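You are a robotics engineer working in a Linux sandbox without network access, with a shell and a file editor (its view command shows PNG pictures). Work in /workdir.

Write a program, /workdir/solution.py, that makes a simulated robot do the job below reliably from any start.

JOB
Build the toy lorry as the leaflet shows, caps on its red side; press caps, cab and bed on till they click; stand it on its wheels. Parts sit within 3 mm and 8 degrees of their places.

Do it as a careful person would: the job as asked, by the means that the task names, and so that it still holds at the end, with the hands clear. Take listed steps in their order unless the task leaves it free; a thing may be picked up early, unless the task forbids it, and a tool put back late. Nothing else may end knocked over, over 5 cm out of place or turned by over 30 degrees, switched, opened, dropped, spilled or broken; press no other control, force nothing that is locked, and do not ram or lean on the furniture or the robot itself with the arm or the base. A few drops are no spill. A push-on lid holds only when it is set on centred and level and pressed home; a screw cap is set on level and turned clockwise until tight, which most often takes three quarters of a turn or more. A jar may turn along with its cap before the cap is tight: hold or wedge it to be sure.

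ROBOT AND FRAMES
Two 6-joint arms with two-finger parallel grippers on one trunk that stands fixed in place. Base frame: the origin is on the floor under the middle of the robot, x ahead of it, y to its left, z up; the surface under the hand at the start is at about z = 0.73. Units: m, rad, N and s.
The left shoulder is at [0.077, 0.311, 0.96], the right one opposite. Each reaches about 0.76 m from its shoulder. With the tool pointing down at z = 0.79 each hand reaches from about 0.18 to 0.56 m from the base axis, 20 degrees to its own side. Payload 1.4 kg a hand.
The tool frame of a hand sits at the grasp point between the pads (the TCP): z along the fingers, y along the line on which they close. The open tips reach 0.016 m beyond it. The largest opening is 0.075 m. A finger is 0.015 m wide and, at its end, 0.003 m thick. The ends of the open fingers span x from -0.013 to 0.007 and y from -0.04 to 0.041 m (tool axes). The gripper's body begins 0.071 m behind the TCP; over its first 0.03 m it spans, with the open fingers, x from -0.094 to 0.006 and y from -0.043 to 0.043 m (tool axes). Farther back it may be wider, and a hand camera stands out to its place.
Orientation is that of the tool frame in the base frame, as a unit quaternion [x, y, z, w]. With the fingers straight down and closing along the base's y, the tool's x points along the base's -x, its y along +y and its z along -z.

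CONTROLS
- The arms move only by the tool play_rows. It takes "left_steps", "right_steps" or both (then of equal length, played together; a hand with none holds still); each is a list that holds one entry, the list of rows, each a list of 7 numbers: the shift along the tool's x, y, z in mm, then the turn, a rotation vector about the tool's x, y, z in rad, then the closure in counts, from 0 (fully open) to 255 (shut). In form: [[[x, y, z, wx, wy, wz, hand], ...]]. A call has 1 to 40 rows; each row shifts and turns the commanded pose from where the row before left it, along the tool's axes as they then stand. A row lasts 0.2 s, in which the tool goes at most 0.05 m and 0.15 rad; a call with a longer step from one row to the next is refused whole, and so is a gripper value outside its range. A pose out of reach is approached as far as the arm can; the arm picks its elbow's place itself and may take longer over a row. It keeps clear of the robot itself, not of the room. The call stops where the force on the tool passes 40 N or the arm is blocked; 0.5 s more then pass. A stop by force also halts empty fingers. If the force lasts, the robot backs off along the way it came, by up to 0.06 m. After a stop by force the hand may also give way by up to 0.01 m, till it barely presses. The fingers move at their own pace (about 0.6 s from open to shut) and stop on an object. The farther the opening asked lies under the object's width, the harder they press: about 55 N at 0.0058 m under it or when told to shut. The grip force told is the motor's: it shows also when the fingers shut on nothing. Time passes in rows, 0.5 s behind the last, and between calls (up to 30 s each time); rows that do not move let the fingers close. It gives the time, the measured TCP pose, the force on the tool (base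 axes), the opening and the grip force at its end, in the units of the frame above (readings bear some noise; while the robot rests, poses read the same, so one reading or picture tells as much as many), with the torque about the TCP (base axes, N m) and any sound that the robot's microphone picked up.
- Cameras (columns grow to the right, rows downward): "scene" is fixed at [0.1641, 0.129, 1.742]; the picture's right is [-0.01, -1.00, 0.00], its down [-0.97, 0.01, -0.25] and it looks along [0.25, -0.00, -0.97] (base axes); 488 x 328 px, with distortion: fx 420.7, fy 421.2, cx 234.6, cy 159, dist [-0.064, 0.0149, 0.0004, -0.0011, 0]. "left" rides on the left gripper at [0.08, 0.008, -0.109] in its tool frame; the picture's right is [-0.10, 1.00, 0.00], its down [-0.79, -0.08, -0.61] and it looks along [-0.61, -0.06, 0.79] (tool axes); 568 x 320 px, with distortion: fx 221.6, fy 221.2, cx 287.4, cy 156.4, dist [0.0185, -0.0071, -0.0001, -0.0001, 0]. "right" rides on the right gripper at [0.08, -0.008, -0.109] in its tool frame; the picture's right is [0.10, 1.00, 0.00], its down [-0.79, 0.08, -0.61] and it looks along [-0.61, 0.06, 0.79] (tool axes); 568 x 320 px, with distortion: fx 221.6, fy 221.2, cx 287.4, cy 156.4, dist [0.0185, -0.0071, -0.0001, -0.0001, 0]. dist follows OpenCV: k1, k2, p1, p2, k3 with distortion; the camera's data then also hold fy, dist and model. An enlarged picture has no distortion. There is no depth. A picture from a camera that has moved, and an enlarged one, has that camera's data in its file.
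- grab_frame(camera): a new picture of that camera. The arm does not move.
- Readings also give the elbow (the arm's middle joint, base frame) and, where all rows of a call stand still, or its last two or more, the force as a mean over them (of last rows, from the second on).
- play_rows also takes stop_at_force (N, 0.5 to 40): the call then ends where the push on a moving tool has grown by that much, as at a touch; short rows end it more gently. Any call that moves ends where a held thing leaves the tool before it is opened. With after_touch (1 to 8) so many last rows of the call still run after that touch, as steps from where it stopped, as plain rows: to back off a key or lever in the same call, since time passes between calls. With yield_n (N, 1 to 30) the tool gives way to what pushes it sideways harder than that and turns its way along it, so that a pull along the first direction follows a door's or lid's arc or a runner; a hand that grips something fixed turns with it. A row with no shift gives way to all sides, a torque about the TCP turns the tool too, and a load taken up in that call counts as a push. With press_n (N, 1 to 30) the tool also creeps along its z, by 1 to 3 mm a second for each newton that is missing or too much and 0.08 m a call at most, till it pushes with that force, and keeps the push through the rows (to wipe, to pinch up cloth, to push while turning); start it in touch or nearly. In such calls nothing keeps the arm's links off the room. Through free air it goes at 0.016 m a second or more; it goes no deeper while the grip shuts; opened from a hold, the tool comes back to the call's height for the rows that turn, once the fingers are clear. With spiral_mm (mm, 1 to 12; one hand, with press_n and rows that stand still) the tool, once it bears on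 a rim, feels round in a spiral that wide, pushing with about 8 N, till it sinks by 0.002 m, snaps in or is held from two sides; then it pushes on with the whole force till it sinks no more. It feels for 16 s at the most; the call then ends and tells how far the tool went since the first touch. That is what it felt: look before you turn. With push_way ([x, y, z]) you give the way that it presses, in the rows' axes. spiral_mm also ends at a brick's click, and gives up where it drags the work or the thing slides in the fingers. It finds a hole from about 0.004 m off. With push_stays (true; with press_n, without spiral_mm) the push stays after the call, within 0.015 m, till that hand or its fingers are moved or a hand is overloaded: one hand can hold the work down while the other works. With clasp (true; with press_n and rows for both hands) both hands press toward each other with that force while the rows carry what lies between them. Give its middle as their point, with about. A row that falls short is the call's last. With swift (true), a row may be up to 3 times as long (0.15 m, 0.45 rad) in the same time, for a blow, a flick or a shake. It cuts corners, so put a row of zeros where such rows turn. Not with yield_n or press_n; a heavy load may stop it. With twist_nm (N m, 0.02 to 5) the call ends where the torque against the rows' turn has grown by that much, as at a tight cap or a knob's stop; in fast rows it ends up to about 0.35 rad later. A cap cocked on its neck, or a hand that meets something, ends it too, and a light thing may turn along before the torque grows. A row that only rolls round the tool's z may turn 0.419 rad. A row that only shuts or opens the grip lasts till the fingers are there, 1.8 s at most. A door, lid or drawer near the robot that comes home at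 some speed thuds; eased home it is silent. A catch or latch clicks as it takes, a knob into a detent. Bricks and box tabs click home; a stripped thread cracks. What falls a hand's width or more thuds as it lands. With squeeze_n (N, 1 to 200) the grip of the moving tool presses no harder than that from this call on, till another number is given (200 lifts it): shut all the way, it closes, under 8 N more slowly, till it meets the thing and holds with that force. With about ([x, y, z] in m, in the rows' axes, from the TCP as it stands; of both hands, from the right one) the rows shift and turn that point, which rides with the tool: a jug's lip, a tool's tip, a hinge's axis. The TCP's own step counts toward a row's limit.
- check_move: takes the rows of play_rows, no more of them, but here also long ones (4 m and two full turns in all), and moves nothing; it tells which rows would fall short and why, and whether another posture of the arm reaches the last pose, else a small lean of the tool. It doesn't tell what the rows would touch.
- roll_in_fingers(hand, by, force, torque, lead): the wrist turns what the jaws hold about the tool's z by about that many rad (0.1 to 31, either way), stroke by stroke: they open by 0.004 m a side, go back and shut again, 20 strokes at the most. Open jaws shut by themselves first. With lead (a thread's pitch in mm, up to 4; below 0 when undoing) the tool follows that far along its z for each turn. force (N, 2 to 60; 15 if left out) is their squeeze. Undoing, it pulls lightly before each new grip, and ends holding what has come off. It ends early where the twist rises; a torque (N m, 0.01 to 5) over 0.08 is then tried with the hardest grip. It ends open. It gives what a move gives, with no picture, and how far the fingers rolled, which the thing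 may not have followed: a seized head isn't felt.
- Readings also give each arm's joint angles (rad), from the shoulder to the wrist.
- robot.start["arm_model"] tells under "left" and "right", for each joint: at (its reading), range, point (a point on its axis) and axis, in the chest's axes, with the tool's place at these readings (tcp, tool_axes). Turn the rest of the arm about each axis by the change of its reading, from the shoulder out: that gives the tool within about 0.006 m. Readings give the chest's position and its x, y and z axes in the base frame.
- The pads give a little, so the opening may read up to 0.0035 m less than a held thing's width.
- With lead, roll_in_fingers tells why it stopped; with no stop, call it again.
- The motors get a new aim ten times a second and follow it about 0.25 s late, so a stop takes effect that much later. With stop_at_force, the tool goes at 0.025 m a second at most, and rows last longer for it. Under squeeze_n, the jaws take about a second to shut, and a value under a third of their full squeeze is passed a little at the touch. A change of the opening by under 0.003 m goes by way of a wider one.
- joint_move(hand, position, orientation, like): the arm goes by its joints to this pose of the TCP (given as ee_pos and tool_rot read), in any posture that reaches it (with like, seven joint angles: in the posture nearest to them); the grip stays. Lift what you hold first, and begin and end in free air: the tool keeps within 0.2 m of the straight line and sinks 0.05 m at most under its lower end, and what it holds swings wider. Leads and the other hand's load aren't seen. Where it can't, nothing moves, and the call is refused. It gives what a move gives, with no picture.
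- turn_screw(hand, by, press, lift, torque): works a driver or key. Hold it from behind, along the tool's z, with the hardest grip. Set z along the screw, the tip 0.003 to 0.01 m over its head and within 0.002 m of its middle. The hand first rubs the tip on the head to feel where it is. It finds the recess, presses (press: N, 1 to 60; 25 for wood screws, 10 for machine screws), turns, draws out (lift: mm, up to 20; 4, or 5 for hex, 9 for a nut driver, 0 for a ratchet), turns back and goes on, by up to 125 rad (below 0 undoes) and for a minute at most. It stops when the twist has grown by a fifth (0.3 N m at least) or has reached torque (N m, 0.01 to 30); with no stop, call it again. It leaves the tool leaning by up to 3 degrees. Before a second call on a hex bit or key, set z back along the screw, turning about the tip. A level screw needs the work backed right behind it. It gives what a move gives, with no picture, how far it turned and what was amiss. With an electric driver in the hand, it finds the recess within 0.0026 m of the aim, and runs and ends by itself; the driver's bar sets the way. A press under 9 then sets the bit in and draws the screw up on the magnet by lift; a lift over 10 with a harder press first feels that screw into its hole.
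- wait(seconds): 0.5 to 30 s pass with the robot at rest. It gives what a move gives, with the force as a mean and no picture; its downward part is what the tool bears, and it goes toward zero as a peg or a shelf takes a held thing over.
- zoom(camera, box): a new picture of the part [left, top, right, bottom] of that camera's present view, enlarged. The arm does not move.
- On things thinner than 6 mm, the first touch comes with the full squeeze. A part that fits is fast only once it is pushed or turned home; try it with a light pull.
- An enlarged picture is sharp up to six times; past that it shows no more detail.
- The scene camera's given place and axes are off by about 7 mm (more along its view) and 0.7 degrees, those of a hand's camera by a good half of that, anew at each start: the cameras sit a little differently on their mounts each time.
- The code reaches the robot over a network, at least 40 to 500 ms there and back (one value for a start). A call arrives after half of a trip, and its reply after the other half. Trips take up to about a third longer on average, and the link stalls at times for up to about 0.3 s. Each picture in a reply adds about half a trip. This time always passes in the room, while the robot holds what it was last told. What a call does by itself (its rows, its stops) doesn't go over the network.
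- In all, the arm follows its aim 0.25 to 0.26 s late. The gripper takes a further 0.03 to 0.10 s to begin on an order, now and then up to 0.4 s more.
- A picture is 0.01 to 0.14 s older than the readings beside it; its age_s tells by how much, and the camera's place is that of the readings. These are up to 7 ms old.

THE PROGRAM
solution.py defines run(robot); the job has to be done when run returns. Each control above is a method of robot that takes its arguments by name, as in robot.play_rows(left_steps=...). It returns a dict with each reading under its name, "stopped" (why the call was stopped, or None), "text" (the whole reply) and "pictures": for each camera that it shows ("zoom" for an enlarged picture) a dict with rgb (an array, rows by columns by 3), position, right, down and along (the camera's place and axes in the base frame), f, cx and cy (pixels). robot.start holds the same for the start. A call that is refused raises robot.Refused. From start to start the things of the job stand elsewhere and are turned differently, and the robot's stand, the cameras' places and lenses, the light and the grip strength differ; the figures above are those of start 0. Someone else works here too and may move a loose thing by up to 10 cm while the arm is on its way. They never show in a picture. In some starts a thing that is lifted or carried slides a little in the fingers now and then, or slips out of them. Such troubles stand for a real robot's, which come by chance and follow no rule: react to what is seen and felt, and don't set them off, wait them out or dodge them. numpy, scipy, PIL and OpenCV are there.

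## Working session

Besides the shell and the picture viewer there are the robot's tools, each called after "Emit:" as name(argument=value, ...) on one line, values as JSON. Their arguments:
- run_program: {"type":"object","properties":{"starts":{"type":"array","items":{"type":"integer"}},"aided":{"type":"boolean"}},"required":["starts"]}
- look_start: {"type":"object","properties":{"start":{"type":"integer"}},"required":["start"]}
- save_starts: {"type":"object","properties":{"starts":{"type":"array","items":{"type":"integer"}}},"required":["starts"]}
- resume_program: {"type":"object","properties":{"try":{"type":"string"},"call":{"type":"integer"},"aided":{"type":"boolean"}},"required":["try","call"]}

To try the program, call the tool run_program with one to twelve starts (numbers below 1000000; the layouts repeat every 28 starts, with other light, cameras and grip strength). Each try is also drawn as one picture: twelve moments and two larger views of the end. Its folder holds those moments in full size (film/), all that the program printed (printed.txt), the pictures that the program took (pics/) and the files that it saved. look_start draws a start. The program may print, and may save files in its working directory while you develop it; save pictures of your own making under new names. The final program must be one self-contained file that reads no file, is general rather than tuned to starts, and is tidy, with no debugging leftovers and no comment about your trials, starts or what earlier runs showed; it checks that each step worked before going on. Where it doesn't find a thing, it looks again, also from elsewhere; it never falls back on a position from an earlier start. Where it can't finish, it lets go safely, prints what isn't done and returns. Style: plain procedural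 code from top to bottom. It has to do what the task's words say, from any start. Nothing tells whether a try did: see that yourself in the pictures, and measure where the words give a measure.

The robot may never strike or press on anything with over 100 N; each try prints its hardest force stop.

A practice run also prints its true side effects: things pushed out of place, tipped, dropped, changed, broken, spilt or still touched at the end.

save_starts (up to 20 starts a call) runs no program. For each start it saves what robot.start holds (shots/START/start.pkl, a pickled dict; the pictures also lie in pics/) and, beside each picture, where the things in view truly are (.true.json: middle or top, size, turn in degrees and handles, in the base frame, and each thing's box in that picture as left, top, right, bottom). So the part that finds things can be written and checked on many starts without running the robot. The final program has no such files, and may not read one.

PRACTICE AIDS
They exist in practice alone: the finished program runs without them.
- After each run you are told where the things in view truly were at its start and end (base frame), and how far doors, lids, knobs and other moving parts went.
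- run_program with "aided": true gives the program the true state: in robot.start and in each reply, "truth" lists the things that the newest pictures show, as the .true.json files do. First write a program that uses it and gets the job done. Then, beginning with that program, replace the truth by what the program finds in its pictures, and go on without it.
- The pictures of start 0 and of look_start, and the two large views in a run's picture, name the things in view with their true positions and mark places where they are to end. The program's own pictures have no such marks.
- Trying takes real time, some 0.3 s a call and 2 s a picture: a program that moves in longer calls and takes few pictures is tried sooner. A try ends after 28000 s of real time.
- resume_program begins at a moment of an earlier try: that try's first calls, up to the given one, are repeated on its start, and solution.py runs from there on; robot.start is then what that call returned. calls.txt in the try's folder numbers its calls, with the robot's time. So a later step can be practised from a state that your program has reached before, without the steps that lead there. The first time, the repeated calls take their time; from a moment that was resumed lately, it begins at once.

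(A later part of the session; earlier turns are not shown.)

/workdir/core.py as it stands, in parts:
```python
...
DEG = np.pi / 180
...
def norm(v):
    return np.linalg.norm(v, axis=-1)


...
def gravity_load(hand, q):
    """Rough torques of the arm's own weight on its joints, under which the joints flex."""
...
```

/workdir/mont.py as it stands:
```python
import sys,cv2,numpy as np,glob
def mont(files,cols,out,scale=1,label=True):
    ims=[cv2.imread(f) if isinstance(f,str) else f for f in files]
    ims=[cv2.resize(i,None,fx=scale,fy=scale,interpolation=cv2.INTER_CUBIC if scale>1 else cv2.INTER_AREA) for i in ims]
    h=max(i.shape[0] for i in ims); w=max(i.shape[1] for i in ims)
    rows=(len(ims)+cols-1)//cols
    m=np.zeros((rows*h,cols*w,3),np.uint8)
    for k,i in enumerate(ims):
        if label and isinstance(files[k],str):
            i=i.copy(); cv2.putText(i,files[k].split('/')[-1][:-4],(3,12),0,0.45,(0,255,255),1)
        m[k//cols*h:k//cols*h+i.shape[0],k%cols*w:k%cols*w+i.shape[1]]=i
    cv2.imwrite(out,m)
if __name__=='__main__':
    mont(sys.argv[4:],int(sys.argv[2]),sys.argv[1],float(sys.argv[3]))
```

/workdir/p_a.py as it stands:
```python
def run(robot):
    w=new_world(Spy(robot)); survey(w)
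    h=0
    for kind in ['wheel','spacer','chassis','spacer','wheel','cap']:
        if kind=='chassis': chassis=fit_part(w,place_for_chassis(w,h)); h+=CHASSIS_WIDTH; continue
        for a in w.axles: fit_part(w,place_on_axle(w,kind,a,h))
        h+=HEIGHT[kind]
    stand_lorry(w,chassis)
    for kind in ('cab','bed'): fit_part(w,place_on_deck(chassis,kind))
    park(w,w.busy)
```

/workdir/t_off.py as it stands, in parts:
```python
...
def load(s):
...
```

Emit:
run_program(starts=[4,9], aided=true)

```text
start 4: the program crashed; ended at 186 s after 163 calls; force stops 0; side effects: none; picture: runs/017_start4/film.png
truly, at the start (base frame, m): lorry chassis middle [0.322, -0.036, 0.742], turned -116.0 degrees; steel axle middle [0.55, 0.015, 0.799], turned -90.0 degrees; toy wheel middle [0.494, 0.093, 0.737], turned 84.0 degrees; short spacer middle [0.459, 0.018, 0.737], turned 36.0 degrees; toy wheel middle [0.427, 0.342, 0.737], turned 103.0 degrees; short spacer middle [0.6, 0.176, 0.737], turned -134.0 degrees; steel axle middle [0.55, -0.095, 0.799], turned -90.0 degrees; toy wheel middle [0.329, 0.137, 0.737], turned 15.0 degrees; short spacer middle [0.42, 0.201, 0.737], turned -98.0 degrees; toy wheel middle [0.557, 0.277, 0.737], turned 12.0 degrees; short spacer middle [0.411, -0.081, 0.737], turned -113.0 degrees; red cap middle [0.455, -0.266, 0.737], turned 148.0 degrees; red cap middle [0.338, -0.197, 0.737], turned -125.0 degrees; lorry cab middle [0.415, -0.193, 0.755], turned -15.0 degrees; load bed middle [0.561, -0.284, 0.744], turned 62.0 degrees
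truly, at the end (base frame, m): lorry chassis middle [0.298, -0.098, 0.742], turned -115.0 degrees; steel axle middle [0.55, 0.015, 0.799], turned -90.0 degrees; toy wheel middle [0.55, -0.095, 0.755], turned 66.0 degrees; short spacer middle [0.55, -0.095, 0.769], turned 13.0 degrees; toy wheel middle [0.427, 0.342, 0.737], turned 103.0 degrees; short spacer middle [0.6, 0.176, 0.737], turned -134.0 degrees; steel axle middle [0.55, -0.095, 0.799], turned -90.0 degrees; toy wheel middle [0.55, 0.015, 0.755], turned -18.0 degrees; short spacer middle [0.42, 0.201, 0.737], turned -98.0 degrees; toy wheel middle [0.557, 0.277, 0.737], turned 12.0 degrees; short spacer middle [0.55, 0.015, 0.769], turned -113.0 degrees; red cap middle [0.455, -0.266, 0.737], turned 148.0 degrees; red cap middle [0.338, -0.197, 0.737], turned -125.0 degrees; lorry cab middle [0.415, -0.193, 0.755], turned -15.0 degrees; load bed middle [0.561, -0.284, 0.744], turned 62.0 degrees; leaflet middle [0.77, 0.026, 0.863], turned -88.0 degrees
Traceback (most recent call last):
  File "solution.py", line 1573, in run
    if kind=='chassis': chassis=fit_part(w,place_for_chassis(w,h)); h+=CHASSIS_WIDTH; continue
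                                ~~~~~~~~^^^^^^^^^^^^^^^^^^^^^^^^^^
  File "solution.py", line 1495, in g
    r=f(*a,**k)
  File "solution.py", line 1435, in fit_part
    pick(w, arm, thing, grip)
    ~~~~^^^^^^^^^^^^^^^^^^^^^
  File "solution.py", line 1495, in g
    r=f(*a,**k)
  File "solution.py", line 1351, in pick
    raise Setback(f"the {thing.kind} is not where it was")
<run_path>.Setback: the chassis is not where it was

start 9: the program crashed; ended at 487 s after 409 calls; force stops 0; side effects: lorry chassis is still touched; picture: runs/017_start9/film.png
truly, at the start (base frame, m): lorry chassis middle [0.369, 0.006, 0.742], turned -139.0 degrees; steel axle middle [0.5, 0.115, 0.799], turned -90.0 degrees; toy wheel middle [0.322, 0.164, 0.737], turned -168.0 degrees; short spacer middle [0.566, 0.411, 0.737], turned -126.0 degrees; toy wheel middle [0.59, 0.214, 0.737], turned -35.0 degrees; short spacer middle [0.473, -0.071, 0.737], turned -164.0 degrees; steel axle middle [0.5, 0.005, 0.799], turned -90.0 degrees; toy wheel middle [0.357, 0.289, 0.737], turned 17.0 degrees; short spacer middle [0.4, 0.221, 0.737], turned 69.0 degrees; toy wheel middle [0.423, 0.165, 0.737], turned -23.0 degrees; short spacer middle [0.596, 0.029, 0.737], turned 88.0 degrees; red cap middle [0.327, -0.334, 0.737], turned 72.0 degrees; red cap middle [0.23, -0.188, 0.737], turned -122.0 degrees; lorry cab middle [0.321, -0.245, 0.755], turned 29.0 degrees; load bed middle [0.562, -0.126, 0.744], turned 15.0 degrees
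truly, at the end (base frame, m): lorry chassis middle [0.504, 0.06, 0.799], turned 90.0 degrees; steel axle middle [0.507, 0.115, 0.799], turned -90.0 degrees; toy wheel middle [0.511, 0.115, 0.841], turned -151.0 degrees; short spacer middle [0.51, 0.005, 0.828], turned -170.0 degrees; toy wheel middle [0.501, 0.005, 0.756], turned -50.0 degrees; short spacer middle [0.503, 0.005, 0.77], turned -173.0 degrees; toy wheel middle [0.511, 0.005, 0.841], turned -12.0 degrees; short spacer middle [0.51, 0.115, 0.828], turned 1.0 degrees; toy wheel middle [0.501, 0.115, 0.756], turned -23.0 degrees; short spacer middle [0.503, 0.115, 0.77], turned 70.0 degrees; red cap middle [0.514, 0.005, 0.857], turned 147.0 degrees; red cap middle [0.514, 0.115, 0.857], turned -61.0 degrees; lorry cab middle [0.321, -0.245, 0.755], turned 29.0 degrees; load bed middle [0.562, -0.126, 0.744], turned 15.0 degrees; leaflet middle [0.749, -0.036, 0.863], turned -87.0 degrees
Traceback (most recent call last):
  File "solution.py", line 1576, in run
    stand_lorry(w,chassis)
    ~~~~~~~~~~~^^^^^^^^^^^
  File "solution.py", line 1495, in g
    r=f(*a,**k)
  File "solution.py", line 1445, in stand_lorry
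    pick(w, arm, chassis, grip)
    ~~~~^^^^^^^^^^^^^^^^^^^^^^^
  File "solution.py", line 1495, in g
    r=f(*a,**k)
  File "solution.py", line 1358, in pick
    raise Setback(f"the fingers missed the {thing.kind}")
<run_path>.Setback: the fingers missed the chassis
```

```bash
cd /workdir; grep -v -E "^ *[0-9]+ +[0-9]+  (settled|in h)" runs/017_start4/log.txt | cut -c1-200; grep -E " in h[0-9]+ .*err" runs/017_start4/log.txt | sed -E 's/.*(in h[0-9]+).*(sd.*tilt[0-9/]+).*/\1 \2/' | awk 'NR%2==0'
```

```text
  38    39 SURVEY whe16(492,74) whe10(330,127) cab16(401,-209) cha18(314,-45) jig18(542,-62) whe10(438,327) bed10(542,-306) whe14(564,255) lea0(671,-6) cap4(323,-209) spa8(601,152) spa8(454,1) spa9(40
  38    39 STEP wheel
  38    39 PICK wheel right [492.1  74.4 730. ] lean 30 q [40.5 62.9 64.4 22.9 -2.2 -3.9]
  53    64  held 50.8 [-1.   0.  -0.8] [-0.2  0.1  0.1] (0.94, 2.02, 0.88)
  53    64 PUT wheel
  63    74  height 96.6 side [0.7 0.2] F [0.8 0.5 0.5]
  65    78  push 0 F [1.2 0.4 0.2] at [ 0.3  0.1 18.7] []
  68    82  done whe+0.68/1.3 axl+0.87/0.2 cpu 13
  68    82 STEP wheel
  68    82 PICK wheel right [330.4 126.5 730. ] lean 30 q [57.4 49.  92.3  8.8 -1.3 -2.3]
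  82    96  held 50.6 [-0.4  0.  -0.7] [-0.1 -0.2  0.1] (0.93, 1.56, 0.89)
  82    96 PUT wheel
  93   106  height 90.1 side [-0.8 -1. ] F [1.3 1.2 1.1]
  95   109  push 0 F [-1.9 -1.2 -0.5] at [ 2.1  1.5 18.3] []
  98   114  done whe+0.86/1.9 axl+0.83/0.4 cpu 16
  98   114 STEP spacer
  98   114 PICK spacer right [454.9   1.8 730. ] lean 30 q [36.6 47.7 94.8  7.8 -4.2 -7.3]
 113   127  held 10.3 [-1.  -0.  -2.2] [-0.  -0.1  0. ] (1.0, 4.68, 0.39)
 113   127 PUT spacer
 124   137  height 81.1 side [-1.7 -0.7] F [0.6 0.8 1.1]
 126   140  push 0 F [-0.6  1.  -0.2] at [ 0.8  0.1 18.6] []
 129   144  done whe-0.65/0.6 axl+0.96/0.4 spa+0.90/0.8 cpu 20
 129   144 STEP spacer
 129   144 PICK spacer right [402.2 -96.2 730. ] lean 30 q [ 30.9  32.6 124.6  -7.2   0.4   0.8]
 143   157  held 10.1 [ 0.3 -0.1 -1. ] [-0.   0.5  0. ] (0.98, 2.59, 0.44)
 143   157 PUT spacer
 153   166  height 75.7 side [-2.1  0.4] F [ 1.1  1.7 -0.2]
 155   169  push 0 F [1.5 0.4 0.9] at [ 2.2  0.7 14.9] []
 158   174  done whe+0.88/0.9 axl+0.90/0.4 spa+0.80/0.8 cpu 23
 158   174 STEP chassis
 158   174 PICK chassis left [315.1 -45.9 730.1] lean 20 q [-51.4  45.7  94.4  31.6  18.3  65.4]
in h117 sd[0.4 0.3 0.4] err[1.  0.5 1.2] tilt0/0
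in h117 sd[0.5 0.3 0.6] err[1.  1.4 0.8] tilt0/0
in h103 sd[0.5 0.3 0.4] err[1.1 0.8 1.7] tilt1/0
in h103 sd[0.5 0.4 0.5] err[1.2 0.4 1.7] tilt1/0
```

```bash
cd /workdir && sed -n '/STEP chassis/,$p' runs/017_start9/log.txt | grep -v -E "settled" | sed -E 's/\|.*//' | cut -c1-170;  grep -E "height|PICK" runs/017_start9/log.txt | head -8
```

```text
 162   188 STEP chassis
 162   188 PICK chassis right [375.3   5.9 730.1] lean 10 q [44.1 51.1 84.2 34.7  0.7  3.1]
 171   203  in h5 miss [ 0.9  1.3 -0.2] [ 0.1  0.  -0. ]  
 177   209  held 43.7 [-2.7 -0.  -1. ] [-0.  -0.1 -0.1] (0.91, 0.55, 0.62)
 177   209 PUT chassis
 182   218  in h106 miss [ 0.2 -0.9 -0.3] [-0.1  0.   0.1]  sd[0.6 0.7 0.4] err[ 0.7 -0.   2.4] tilt91/0 
 186   221  in h89 miss [ 0.1 -0.4 -0.2] [-0.1  0.1 -0.2]  sd[0.5 0.6 0.3] err[ 0.8 -0.5  2.2] tilt91/0 
 187   223  height 68.1 side [ 1.  -1.4] F [-0.7 -0.2  0.6]
 189   226  push 0 F [-0.7 -0.3 -0.2] at [-0.2  9.9 66.8] []
 192   230  done bed+1.00/0.8 cha+0.90/0.5 jig+1.00/1.2 whe+0.88/2.1 spa+0.93/0.3 spa+1.00/0.6 cpu 27
 192   230 STEP spacer
 192   230 PICK spacer left [404.9 221.  730. ] lean 20 q [-12.8  30.4 124.7   4.9   0.8   2.1]
 201   247  in h5 miss [-0.1  0.7  0.2] [-0.2  0.2 -0.1]  
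 206   252  held 10.200000000000001 [-1.4  0.1 -0.4] [ 0.   0.3 -0. ] (1.0, 2.3, 0.36)
 206   252 PUT spacer
 211   257  in h62 miss [ 0.9 -0.3  2.4] [-0.3 -0.4  0.1]  sd[0.3 0.6 0.6] err[0.1 1.4 1.5] tilt0/0 
 215   260  in h45 miss [-0.8  1.   2.8] [-0.   0.2 -0. ]  sd[0.2 0.7 0.6] err[-0.1  1.1  2.2] tilt0/0 
 217   263  height 21.0 side [-1.9  0.2] F [-0.5 -0.2  1.3]
 219   266  push 0 F [-1.1 -0.1  0. ] at [-0.1  0.2 72.1] []
 222   269  done jig+1.00/0.7 spa+0.97/1.3 cpu 32
 222   269 STEP spacer
 222   269 PICK spacer left [569.5 411.5 730. ] lean 20 q [12.3 59.8 67.9 32.4 -0.9 -2.6]
 230   279  in h5 miss [ 1.3 -0.5  0.7] [ 0.1 -0.3 -0.3]  
 238   286  held 9.9 [1.3 0.  0.9] [-0.   0.5  0. ] (0.96, 1.99, 0.48)
 238   286 PUT spacer
 243   292  in h62 miss [-0.1 -2.6  4.1] [-0.5 -0.6 -0.3]  sd[0.5 0.4 0.5] err[-0.   0.8  1.9] tilt0/0 
 247   295  in h45 miss [ 1.  -0.8  0.3] [-0.1 -0.4 -0.1]  sd[0.4 0.4 0.5] err[-0.   0.9  1.7] tilt0/0 
 248   297  height 26.7 side [-0.9  0.3] F [ 2.1 -1.4  0.9]
 250   300  push 0 F [ 0.5 -0.1  0.2] at [-0.2 -1.2 72.8] []
 253   303  done spa+0.99/1.1 cpu 35
 253   303 STEP wheel
 253   303 PICK wheel left [327.  163.9 730. ] lean 20 q [-26.8  22.6 138.7  -1.3   1.1   3. ]
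 261   312  in h5 miss [ 1.4 -0.8  1.4] [-0.2 -0.6 -0.3]  
 267   318  held 50.8 [-1.6 -0.1 -0.2] [ 0.2 -0.2  0. ] (0.97, 1.28, 0.86)
 267   318 PUT wheel
 272   324  in h48 miss [-1.   1.2 -1.3] [ 0.1 -0.  -0. ]  sd[0.3 0.3 0.3] err[1.1 0.8 1.3] tilt0/0 
 276   328  in h31 miss [ 0.9 -1.3  3.9] [-0.3 -0.5  0.1]  sd[0.3 0.2 0.3] err[1.1 0.4 1.1] tilt0/0 
 279   332  height 6.4 side [-0.9  1.9] F [-2.8  1.2 -0.2]
 281   334  push 0 F [ 0.7 -0.9  0.4] at [ 0.3 -0.  86.6] []
 284   337  done cha+0.97/2.2 whe+0.94/1.4 cpu 39
 284   337 STEP wheel
 284   337 PICK wheel left [360.1 289.7 730. ] lean 20 q [ -2.1  22.7 138.6  -1.3  -0.7  -2. ]
 292   346  in h5 miss [ 0.3 -0.2  0.7] [ 0.1 -0.1  0.2]  
 297   350  held 50.8 [-2.5 -0.  -0.5] [-0.1 -0.5  0. ] (0.97, 2.24, 0.85)
 297   350 PUT wheel
 302   356  in h48 miss [ 1.6 -2.7  7.4] [-1.  -1.1 -0.2]  sd[0.4 0.4 0.6] err[0.2 0.  1.5] tilt1/0 
 306   360  in h31 miss [ 1.2 -0.8  6.2] [-0.2 -0.5 -0. ]  sd[0.4 0.4 0.6] err[ 0.7 -1.1  0.8] tilt0/0 
 308   363  height 13.6 side [-0.3  0.4] F [ 3.5 -1.8  0.1]
 310   365  push 0 F [-0.1  0.3  0.3] at [-0.5 -0.2 85.8] []
 313   368  done bed+1.00/1.8 whe+0.95/1.6 cpu 43
 313   368 STEP cap
 313   368 PICK cap left [ 237.  -190.6  730. ] lean 20 q [-70.   59.7  67.8  32.6   1.7   4.7]
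 321   378  in h5 miss [ 0.1 -0.2  1.9] [-0.1 -0.  -0. ]  
 328   385  held 10.9 [-0.4 -0.  -0.8] [ 0.1 -0.3 -0. ] (1.0, 1.19, 0.45)
 328   385 PUT cap
 333   392  in h34 miss [ 4.2 -0.1  4.9] [-0.4 -0.9  0.2]  sd[0.5 0.3 0.5] err[-0.1  0.2  2.6] tilt1/0 
 337   395  in h17 miss [ 1.3 -1.6  1.5] [-0.4 -0.6 -0. ]  sd[0.4 0.3 0.4] err[-0.3  0.7  3. ] tilt1/0 
 341   400  height 0.8 side [ 1.1 -1.1] F [-0.2 -0.7  7. ]
 342   401  push 8 F [-1.   0.8  6.6] at [ -0.3  -1.6 100.4] []
 343   403  push 15 F [ 0.5 -1.1 14.4] at [-0.9 -2.4 99.5] []
 344   405  push 22 F [ 0.  -0.5 20.9] at [-1.8 -3.6 97.8] []
 345   406  push 30 F [ 0.4 -0.2 27.1] at [-2.9 -7.3 90.7] []
 346   410  push 0 F [0.3 0.2 2.9] at [ -1.   -0.2 101.4] []
 348   412  push 0 F [-1.   0.1  0.7] at [ -1.1   0.  102.7] []
 351   415  done whe+1.00/0.7 cap-0.57/3.1 cpu 48
 351   415 STEP cap
 351   415 PICK cap right [ 336.6 -336.6  730. ] lean 30 q [ -0.5  18.  149.3  -9.7  20.5  40.4]
 360   427  in h5 miss [2.  0.2 0.5] [ 0.1 -0.6 -0.1]  
 369   435  held 11.2 [ 0.5  0.1 -1.3] [-0.  -0.2  0. ] (1.0, 0.7, 0.51)
 369   435 PUT cap
 374   441  in h34 miss [ 2.6 -2.   2.1] [ 0.4 -0.4 -0.5]  sd[0.5 0.4 0.4] err[-0.6 -1.   2.4] tilt1/0 
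 378   444  in h17 miss [-0.9  0.6  4. ] [ 0.3 -0.2  0.3]  sd[0.4 0.3 0.4] err[-1.  -0.6  2.5] tilt1/0 
 381   448  height 1.7 side [1.6 1.4] F [ 1.2 -0.6  5.3]
 382   450  push 8 F [0.9 1.5 8.8] at [  0.2  -0.1 100.8] []
 383   452  push 15 F [-0.8  0.1 14.1] at [ 2.7 -1.9 98.7] []
 384   454  push 22 F [-0.9  0.3 21.4] at [ 4.3 -4.1 95.7] []
 385   456 STOPPED stopped in row 6 (right hand): the arm was blocked; the commanded pose is now the measured one
 385   456  push 30 F [-1.2 -0.9  6.1] at [ -0.2   2.4 101.5] []
 386   457  push 0 F [-1.5 -1.3  4.3] at [ -0.    1.9 101.9] []
 388   459  push 0 F [-1.1 -1.3  4.3] at [  1.   -0.3 101.5] []
 391   462  done whe+0.96/1.4 cap+1.00/4.3 cpu 52
 391   462 STEP lorry
 391   462 PICK chassis right [515.2  61.  797.8] lean 2 q [ 54.7  75.2  93.  -77.6  44.3 -89.6]
 399   475  in h5 miss [11.3  3.4 11.6] [ 0.8 -1.2 -0.6]  
  38    42 PICK wheel left [427.3 164.1 730. ] lean 20 q [-20.6  36.  114.2   9.9  -1.9  -5.2]
  65    78  height 93.6 side [-1.4  1.5] F [ 0.2 -0.4 -0.5]
  70    86 PICK wheel left [594.  214.4 730. ] lean 30 q [-8.5 55.8 78.4 15.9  3.2  5.6]
  97   114  height 91.7 side [-3.3  0.8] F [-0.3 -0.3  0.8]
 102   122 PICK spacer left [601.5  30.6 730. ] lean 30 q [-27.4  74.1  41.5  34.9  -6.2 -10.8]
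 129   148  height 82.2 side [-1.4  0.5] F [0.4 0.1 0. ]
 134   157 PICK spacer left [479.4 -70.4 730. ] lean 30 q [-42.5  60.2  69.7  20.7  -6.2 -10.9]
 157   180  height 77.7 side [-1.5  0.6] F [ 1.4 -1.2  0.2]
```

View /workdir/runs/017_start9/film.png

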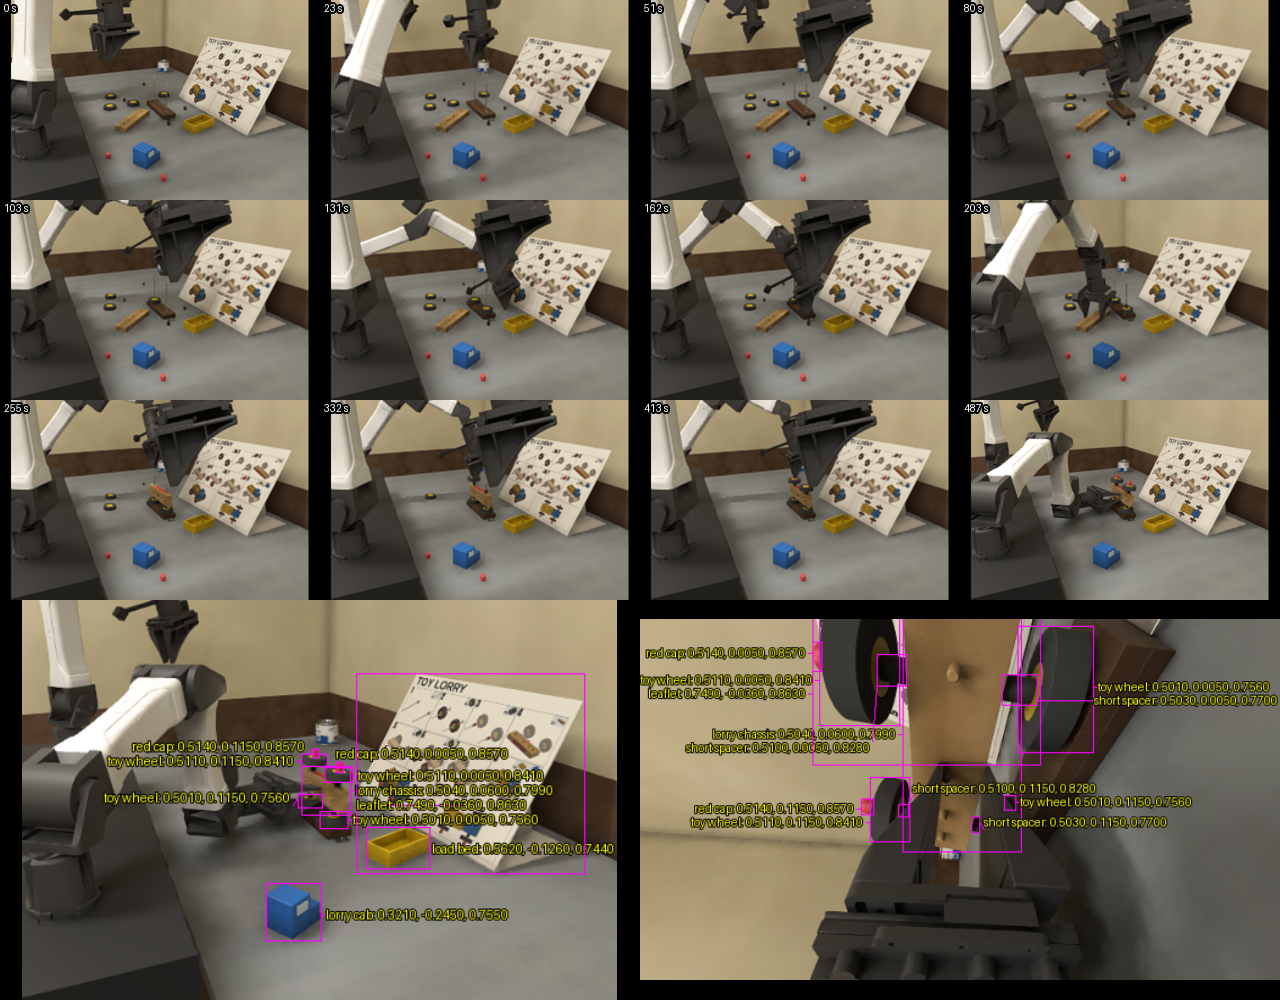

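```bash
cd /workdir && awk '/^[0-9]+ (play_rows|wait)/{c=$1} !/^(left|right|chest|stops so far|[0-9]+ )/{print c": "$0}' runs/017_start9/texts.txt | cut -c1-250; tail -5 runs/017_start9/log.txt | cut -c1-200; python3 - <<'E'
from core import *
import pickle
np.set_printoptions(precision=1,suppress=True,linewidth=200)
EV=[e for e in pickle.load(open('runs/017_start9/ev.pkl','rb')) if e['e']=='play']
for e in EV:
    if e['call']>391 or 176<e['call']<192: print(e['call'],e['n'],'q',e['q']/DEG,'lead',(e['aim']-e['q'])*1e3,'F',e['F'],'%.1f'%(e['opening']*1e3))
E
python3 mont.py v/m.png 2 1.1 runs/017_start9/o0{180,186,394,397,399}.jpg $(ls runs/017_start9/o04*.jpg | tail -1)
```

```text
341: heard: snap
381: heard: snap
385: stopped in row 6 (right hand): the arm was blocked; the commanded pose is now the measured one
 391   462 STEP lorry
 391   462 PICK chassis right [515.2  61.  797.8] lean 2 q [ 54.7  75.2  93.  -77.6  44.3 -89.6]
 399   475  in h5 miss [11.3  3.4 11.6] [ 0.8 -1.2 -0.6]  | cha+0.99/1.2 jig+0.99/0.9 whe+1.00/1.9 whe+0.96/1.3 whe+0.95/1.3 cap+1.00/1.0 spa+1.00/1.0 spa+0.93/0.3 spa+1.00/0.5
 403   480  settled [ 8.1  7.3 11.8]
 408   486  settled [ 7.8  7.2 11.1]
178 28 q [ 51.3  51.  110.6 -68.3  58.5  92. ] lead [  2.6   8.5 -17.7 -17.9   1.6   8.6] F [-0.8 -1.2  1.4] 43.7
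181 1 q [ 51.2  53.2 108.8 -69.8  58.6  93.4] lead [ -1.4   6.6 -11.9 -20.6  -5.1   5.2] F [-0.8 -1.  -0.5] 43.7
183 2 q [ 51.2  55.3 108.2 -71.   58.6  93.5] lead [ -3.2   5.8  -7.2 -29.1  -9.2   3.3] F [-0.7 -2.3  0.8] 43.7
185 1 q [ 51.   56.4 108.1 -72.4  58.1  93.2] lead [ -3.    4.8  -8.6 -22.   -3.9   8. ] F [-0.9 -0.4 -0.2] 43.7
187 3 q [ 51.   60.  106.9 -74.2  58.4  93.8] lead [ -1.8  10.7 -14.  -28.1   4.8   0.2] F [-0.7 -0.2  0.6] 43.7
188 7 q [ 51.1  73.7  99.1 -80.4  58.6  93.5] lead [ -1.2  10.9  -9.1 -31.8   2.4 -12.3] F [-0.1  0.3  0.4] 43.7
189 2 q [ 51.1  73.7  99.1 -80.2  58.6  93.5] lead [-0.6  0.5  0.5 -2.7  0.5 -0.4] F [-0.7 -0.3 -0.2] 43.7
190 2 q [ 51.1  73.7  99.1 -80.2  58.5  93.5] lead [-0.3  0.9  0.2 -2.8  0.8 -0.4] F [-0.9  0.7  0.1] 54.6
191 5 q [ 56.5  72.2 104.5 -83.6  63.9  94. ] lead [  4.7 -17.3   9.6 -15.7   6.2  -0.2] F [ 0.1  0.1 -1.1] 54.6
392 2 q [33.4 46.2 60.2 49.9 -0.8  6.2] lead [ -0.9 -36.2  -6.9 -23.6  -3.9  -1.4] F [-1.1  0.  -0.8] 62.3
393 25 q [ 59.8  72.  105.6 -81.3  47.1 -85.5] lead [ -9.7  28.7 -73.2 -27.4  -5.7 -36.9] F [-0.5 -1.8  2.4] 62.3
396 5 q [ 56.4  74.4  99.3 -78.9  43.1 -86.2] lead [-16.9  32.7 -70.2  15.6 -10.3 -31.4] F [-1.6 -1.1  2.8] 62.0
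398 4 q [ 54.5  75.5  96.6 -78.2  41.4 -86.6] lead [-19.2  30.2 -66.   31.1 -12.3 -26.4] F [-1.4 -1.1  2.7] 62.0
400 3 q [ 54.   75.8  95.5 -77.6  40.8 -86.6] lead [-20.2  25.4 -63.9  46.4 -12.7 -26.1] F [-2.2 -1.6  2.2] 62.0
401 2 q [ 53.7  74.9  95.7 -75.3  40.7 -86.7] lead [-14.7 -11.4 -66.1  10.1 -11.2 -23.5] F [-1.  -0.9 -0.3] 62.3
402 2 q [ 53.6  74.8  95.8 -75.6  40.4 -86.6] lead [-13.   28.8 -68.2 -15.8  -4.6 -26.5] F [-1.2  0.   0.6] 62.3
403 2 q [ 53.6  75.4  95.8 -76.7  40.7 -86.7] lead [-13.   28.3 -68.   -3.6   6.  -24.6] F [-1.1 -1.2  1.6] 62.3
405 2 q [ 53.6  75.6  95.7 -77.3  40.8 -86.8] lead [-22.   28.  -64.8  30.3   4.4 -20.4] F [-2.2 -1.   2.8] 62.0
406 2 q [ 53.5  74.9  96.  -75.8  40.8 -86.7] lead [-15.8 -10.1 -68.9  18.3   7.  -21.2] F [-1.6  1.6 -1. ] 62.0
407 2 q [ 53.4  75.1  96.  -76.3  41.  -86.7] lead [-14.1  24.4 -70.5  -3.9   6.1 -21.4] F [-0.6 -1.3  1.1] 62.3
408 2 q [ 53.4  75.7  95.5 -76.9  41.3 -86.8] lead [-14.1  20.2 -60.5  24.    0.5 -21.2] F [-4.  -1.9  2.9] 62.0
409 2 q [ 53.7  75.5  95.6 -78.   41.5 -87. ] lead [-18.1  23.9 -63.1  42.7  -4.  -16.8] F [-2.8  0.1  2.2] 24.2
```

View /workdir/v/m.png

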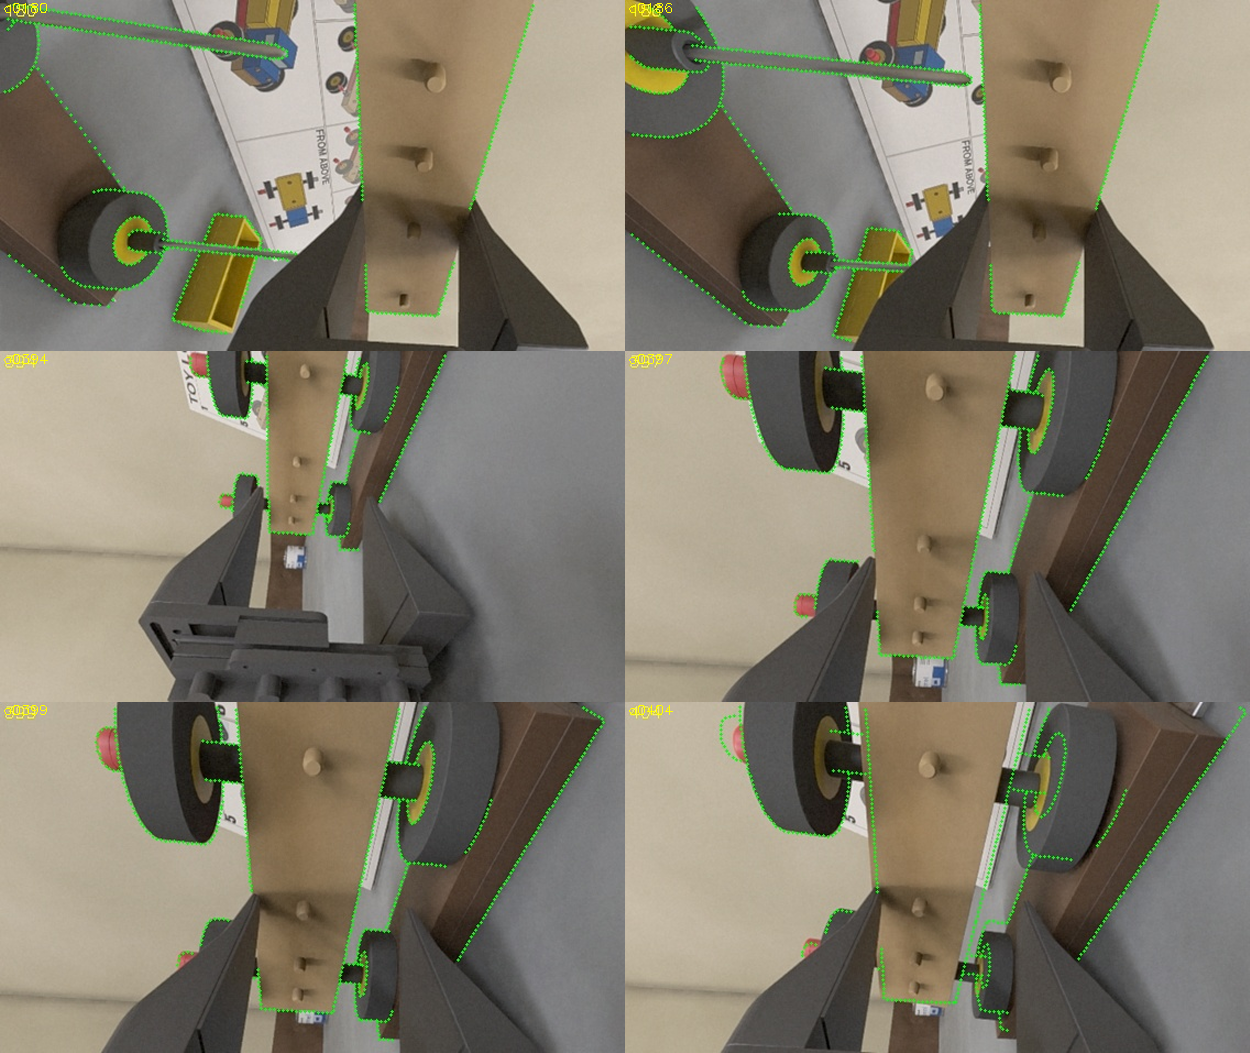

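```bash
cd /workdir
cat > t_lag2.py <<'E'
from core import *
import pickle,sys
np.set_printoptions(precision=1,suppress=True,linewidth=200)
rows=[]
for run in sys.argv[1:]:
    EV=[e for e in pickle.load(open(run+'/ev.pkl','rb')) if e['e']=='play']
    last={}
    for e in EV:
        h=e['hand']
        if e['stopped']: break
        if h in last and norm(e['F'])<3.2 and abs(e['way']).sum()>0:
            rows.append((run+h,e['aim']-e['q'],e['way'],gravity_load(h,e['q']),e['q']-last[h]['q'],last[h]['aim']-last[h]['q'],last[h]['way'],e['n']))
        last[h]=e
G=np.array([r[0] for r in rows]); L,W,LD,DQ,L0,W0=(np.array([r[k] for r in rows]) for k in range(1,7))
for j in range(6):
    m=(np.sign(DQ[:,j])==W[:,j])&(abs(DQ[:,j])>0.004)
    A=np.c_[W[:,j],W[:,j]*abs(LD[:,j]),LD[:,j],np.ones(len(W))][m]; y=L[m,j]*1e3
    c=np.linalg.lstsq(A,y,rcond=1e-3)[0]; pred=np.c_[W[:,j],W[:,j]*abs(LD[:,j]),LD[:,j],np.ones(len(W))]@c
    out='j%d n%d coef %s sd %.1f'%(j,m.sum(),c,np.std(y-A@c))
    same=m&(W[:,j]==W0[:,j])&(abs(DQ).max(1)<0.15); rev=m&(W[:,j]==-W0[:,j])&(abs(DQ).max(1)<0.15)
    B=np.c_[pred,L0[:,j]*1e3]; 
    for nm,k in (('same',same),('rev',rev)):
        b=np.linalg.lstsq(B[k],L[k,j]*1e3,rcond=None)[0]; out+=' | %s n%d %s sd %.1f (prev only %.1f, model only %.1f)'%(nm,k.sum(),b.round(2).tolist(),np.std(L[k,j]*1e3-B[k]@b),np.sqrt(np.mean((L[k,j]-L0[k,j])**2))*1e3,np.sqrt(np.mean((L[k,j]*1e3-pred[k])**2)))
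    print(out)
    print('    per arm gain/bias',[np.linalg.lstsq(np.c_[pred-c[2]*LD[:,j]-c[3],np.ones(len(W))][m&(G==g)],L[m&(G==g),j]*1e3,rcond=None)[0].round(1).tolist() for g in np.unique(G)])
E
python3 t_lag2.py runs/017_start4 runs/017_start9
```

```text
j0 n73 coef [3.  0.  0.  0.4] sd 2.5 | same n13 [1.06, 0.09] sd 1.9 (prev only 3.0, model only 2.0) | rev n10 [0.41, 0.06] sd 0.6 (prev only 5.2, model only 1.9)
    per arm gain/bias [[0.7, -0.4], [0.7, -0.9], [1.1, 0.9], [1.0, 0.6]]
j1 n181 coef [ 3.8  1.1 -0.7  4.4] sd 4.5 | same n85 [0.69, 0.25] sd 3.2 (prev only 5.1, model only 3.5) | rev n36 [1.14, 0.04] sd 4.0 (prev only 31.8, model only 4.5)
    per arm gain/bias [[0.7, -2.9], [1.0, -2.5], [1.0, -2.6], [0.9, -2.1]]
j2 n198 coef [ 7.8 -0.1  1.2 -5.4] sd 7.6 | same n90 [0.45, 0.44] sd 6.3 (prev only 7.6, model only 7.0) | rev n43 [1.36, 0.44] sd 5.3 (prev only 15.2, model only 6.8)
    per arm gain/bias [[0.5, 0.4], [1.1, -2.8], [1.0, 2.5], [1.0, -1.9]]
j3 n198 coef [ 3.5  5.9  1.7 -2.7] sd 7.8 | same n107 [0.45, 0.55] sd 6.2 (prev only 7.3, model only 7.7) | rev n30 [1.03, 0.35] sd 4.9 (prev only 11.2, model only 5.7)
    per arm gain/bias [[0.5, 1.2], [0.8, 2.5], [0.9, -4.0], [1.7, -0.5]]
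j4 n79 coef [ 4.3  3.7 -9.3  0.1] sd 3.9 | same n17 [-0.28, 0.86] sd 2.3 (prev only 3.5, model only 4.2) | rev n22 [0.9, 0.3] sd 2.5 (prev only 7.4, model only 3.1)
    per arm gain/bias [[1.1, -1.0], [1.0, 0.5], [1.0, 0.9], [1.0, -1.2]]
j5 n82 coef [4.4 0.  0.  0.8] sd 3.8 | same n25 [-0.11, 0.67] sd 2.4 (prev only 4.3, model only 3.7) | rev n17 [0.96, 0.33] sd 2.4 (prev only 7.3, model only 2.9)
    per arm gain/bias [[0.7, 2.0], [1.3, 1.7], [0.9, 0.9], [1.2, -0.8]]
```

```bash
cd /workdir && wc -l src/*.py p_a.py
```

```text
  157 src/10_geometry.py
   87 src/20_shapes.py
  173 src/30_filter.py
  195 src/40_vision.py
   78 src/50_motion.py
  123 src/55_room.py
  282 src/60_looking.py
   52 src/65_survey.py
  154 src/70_planning.py
  145 src/80_handling.py
   16 src/90_run.py
  103 src/dev.py
   10 p_a.py
 1575 total
```

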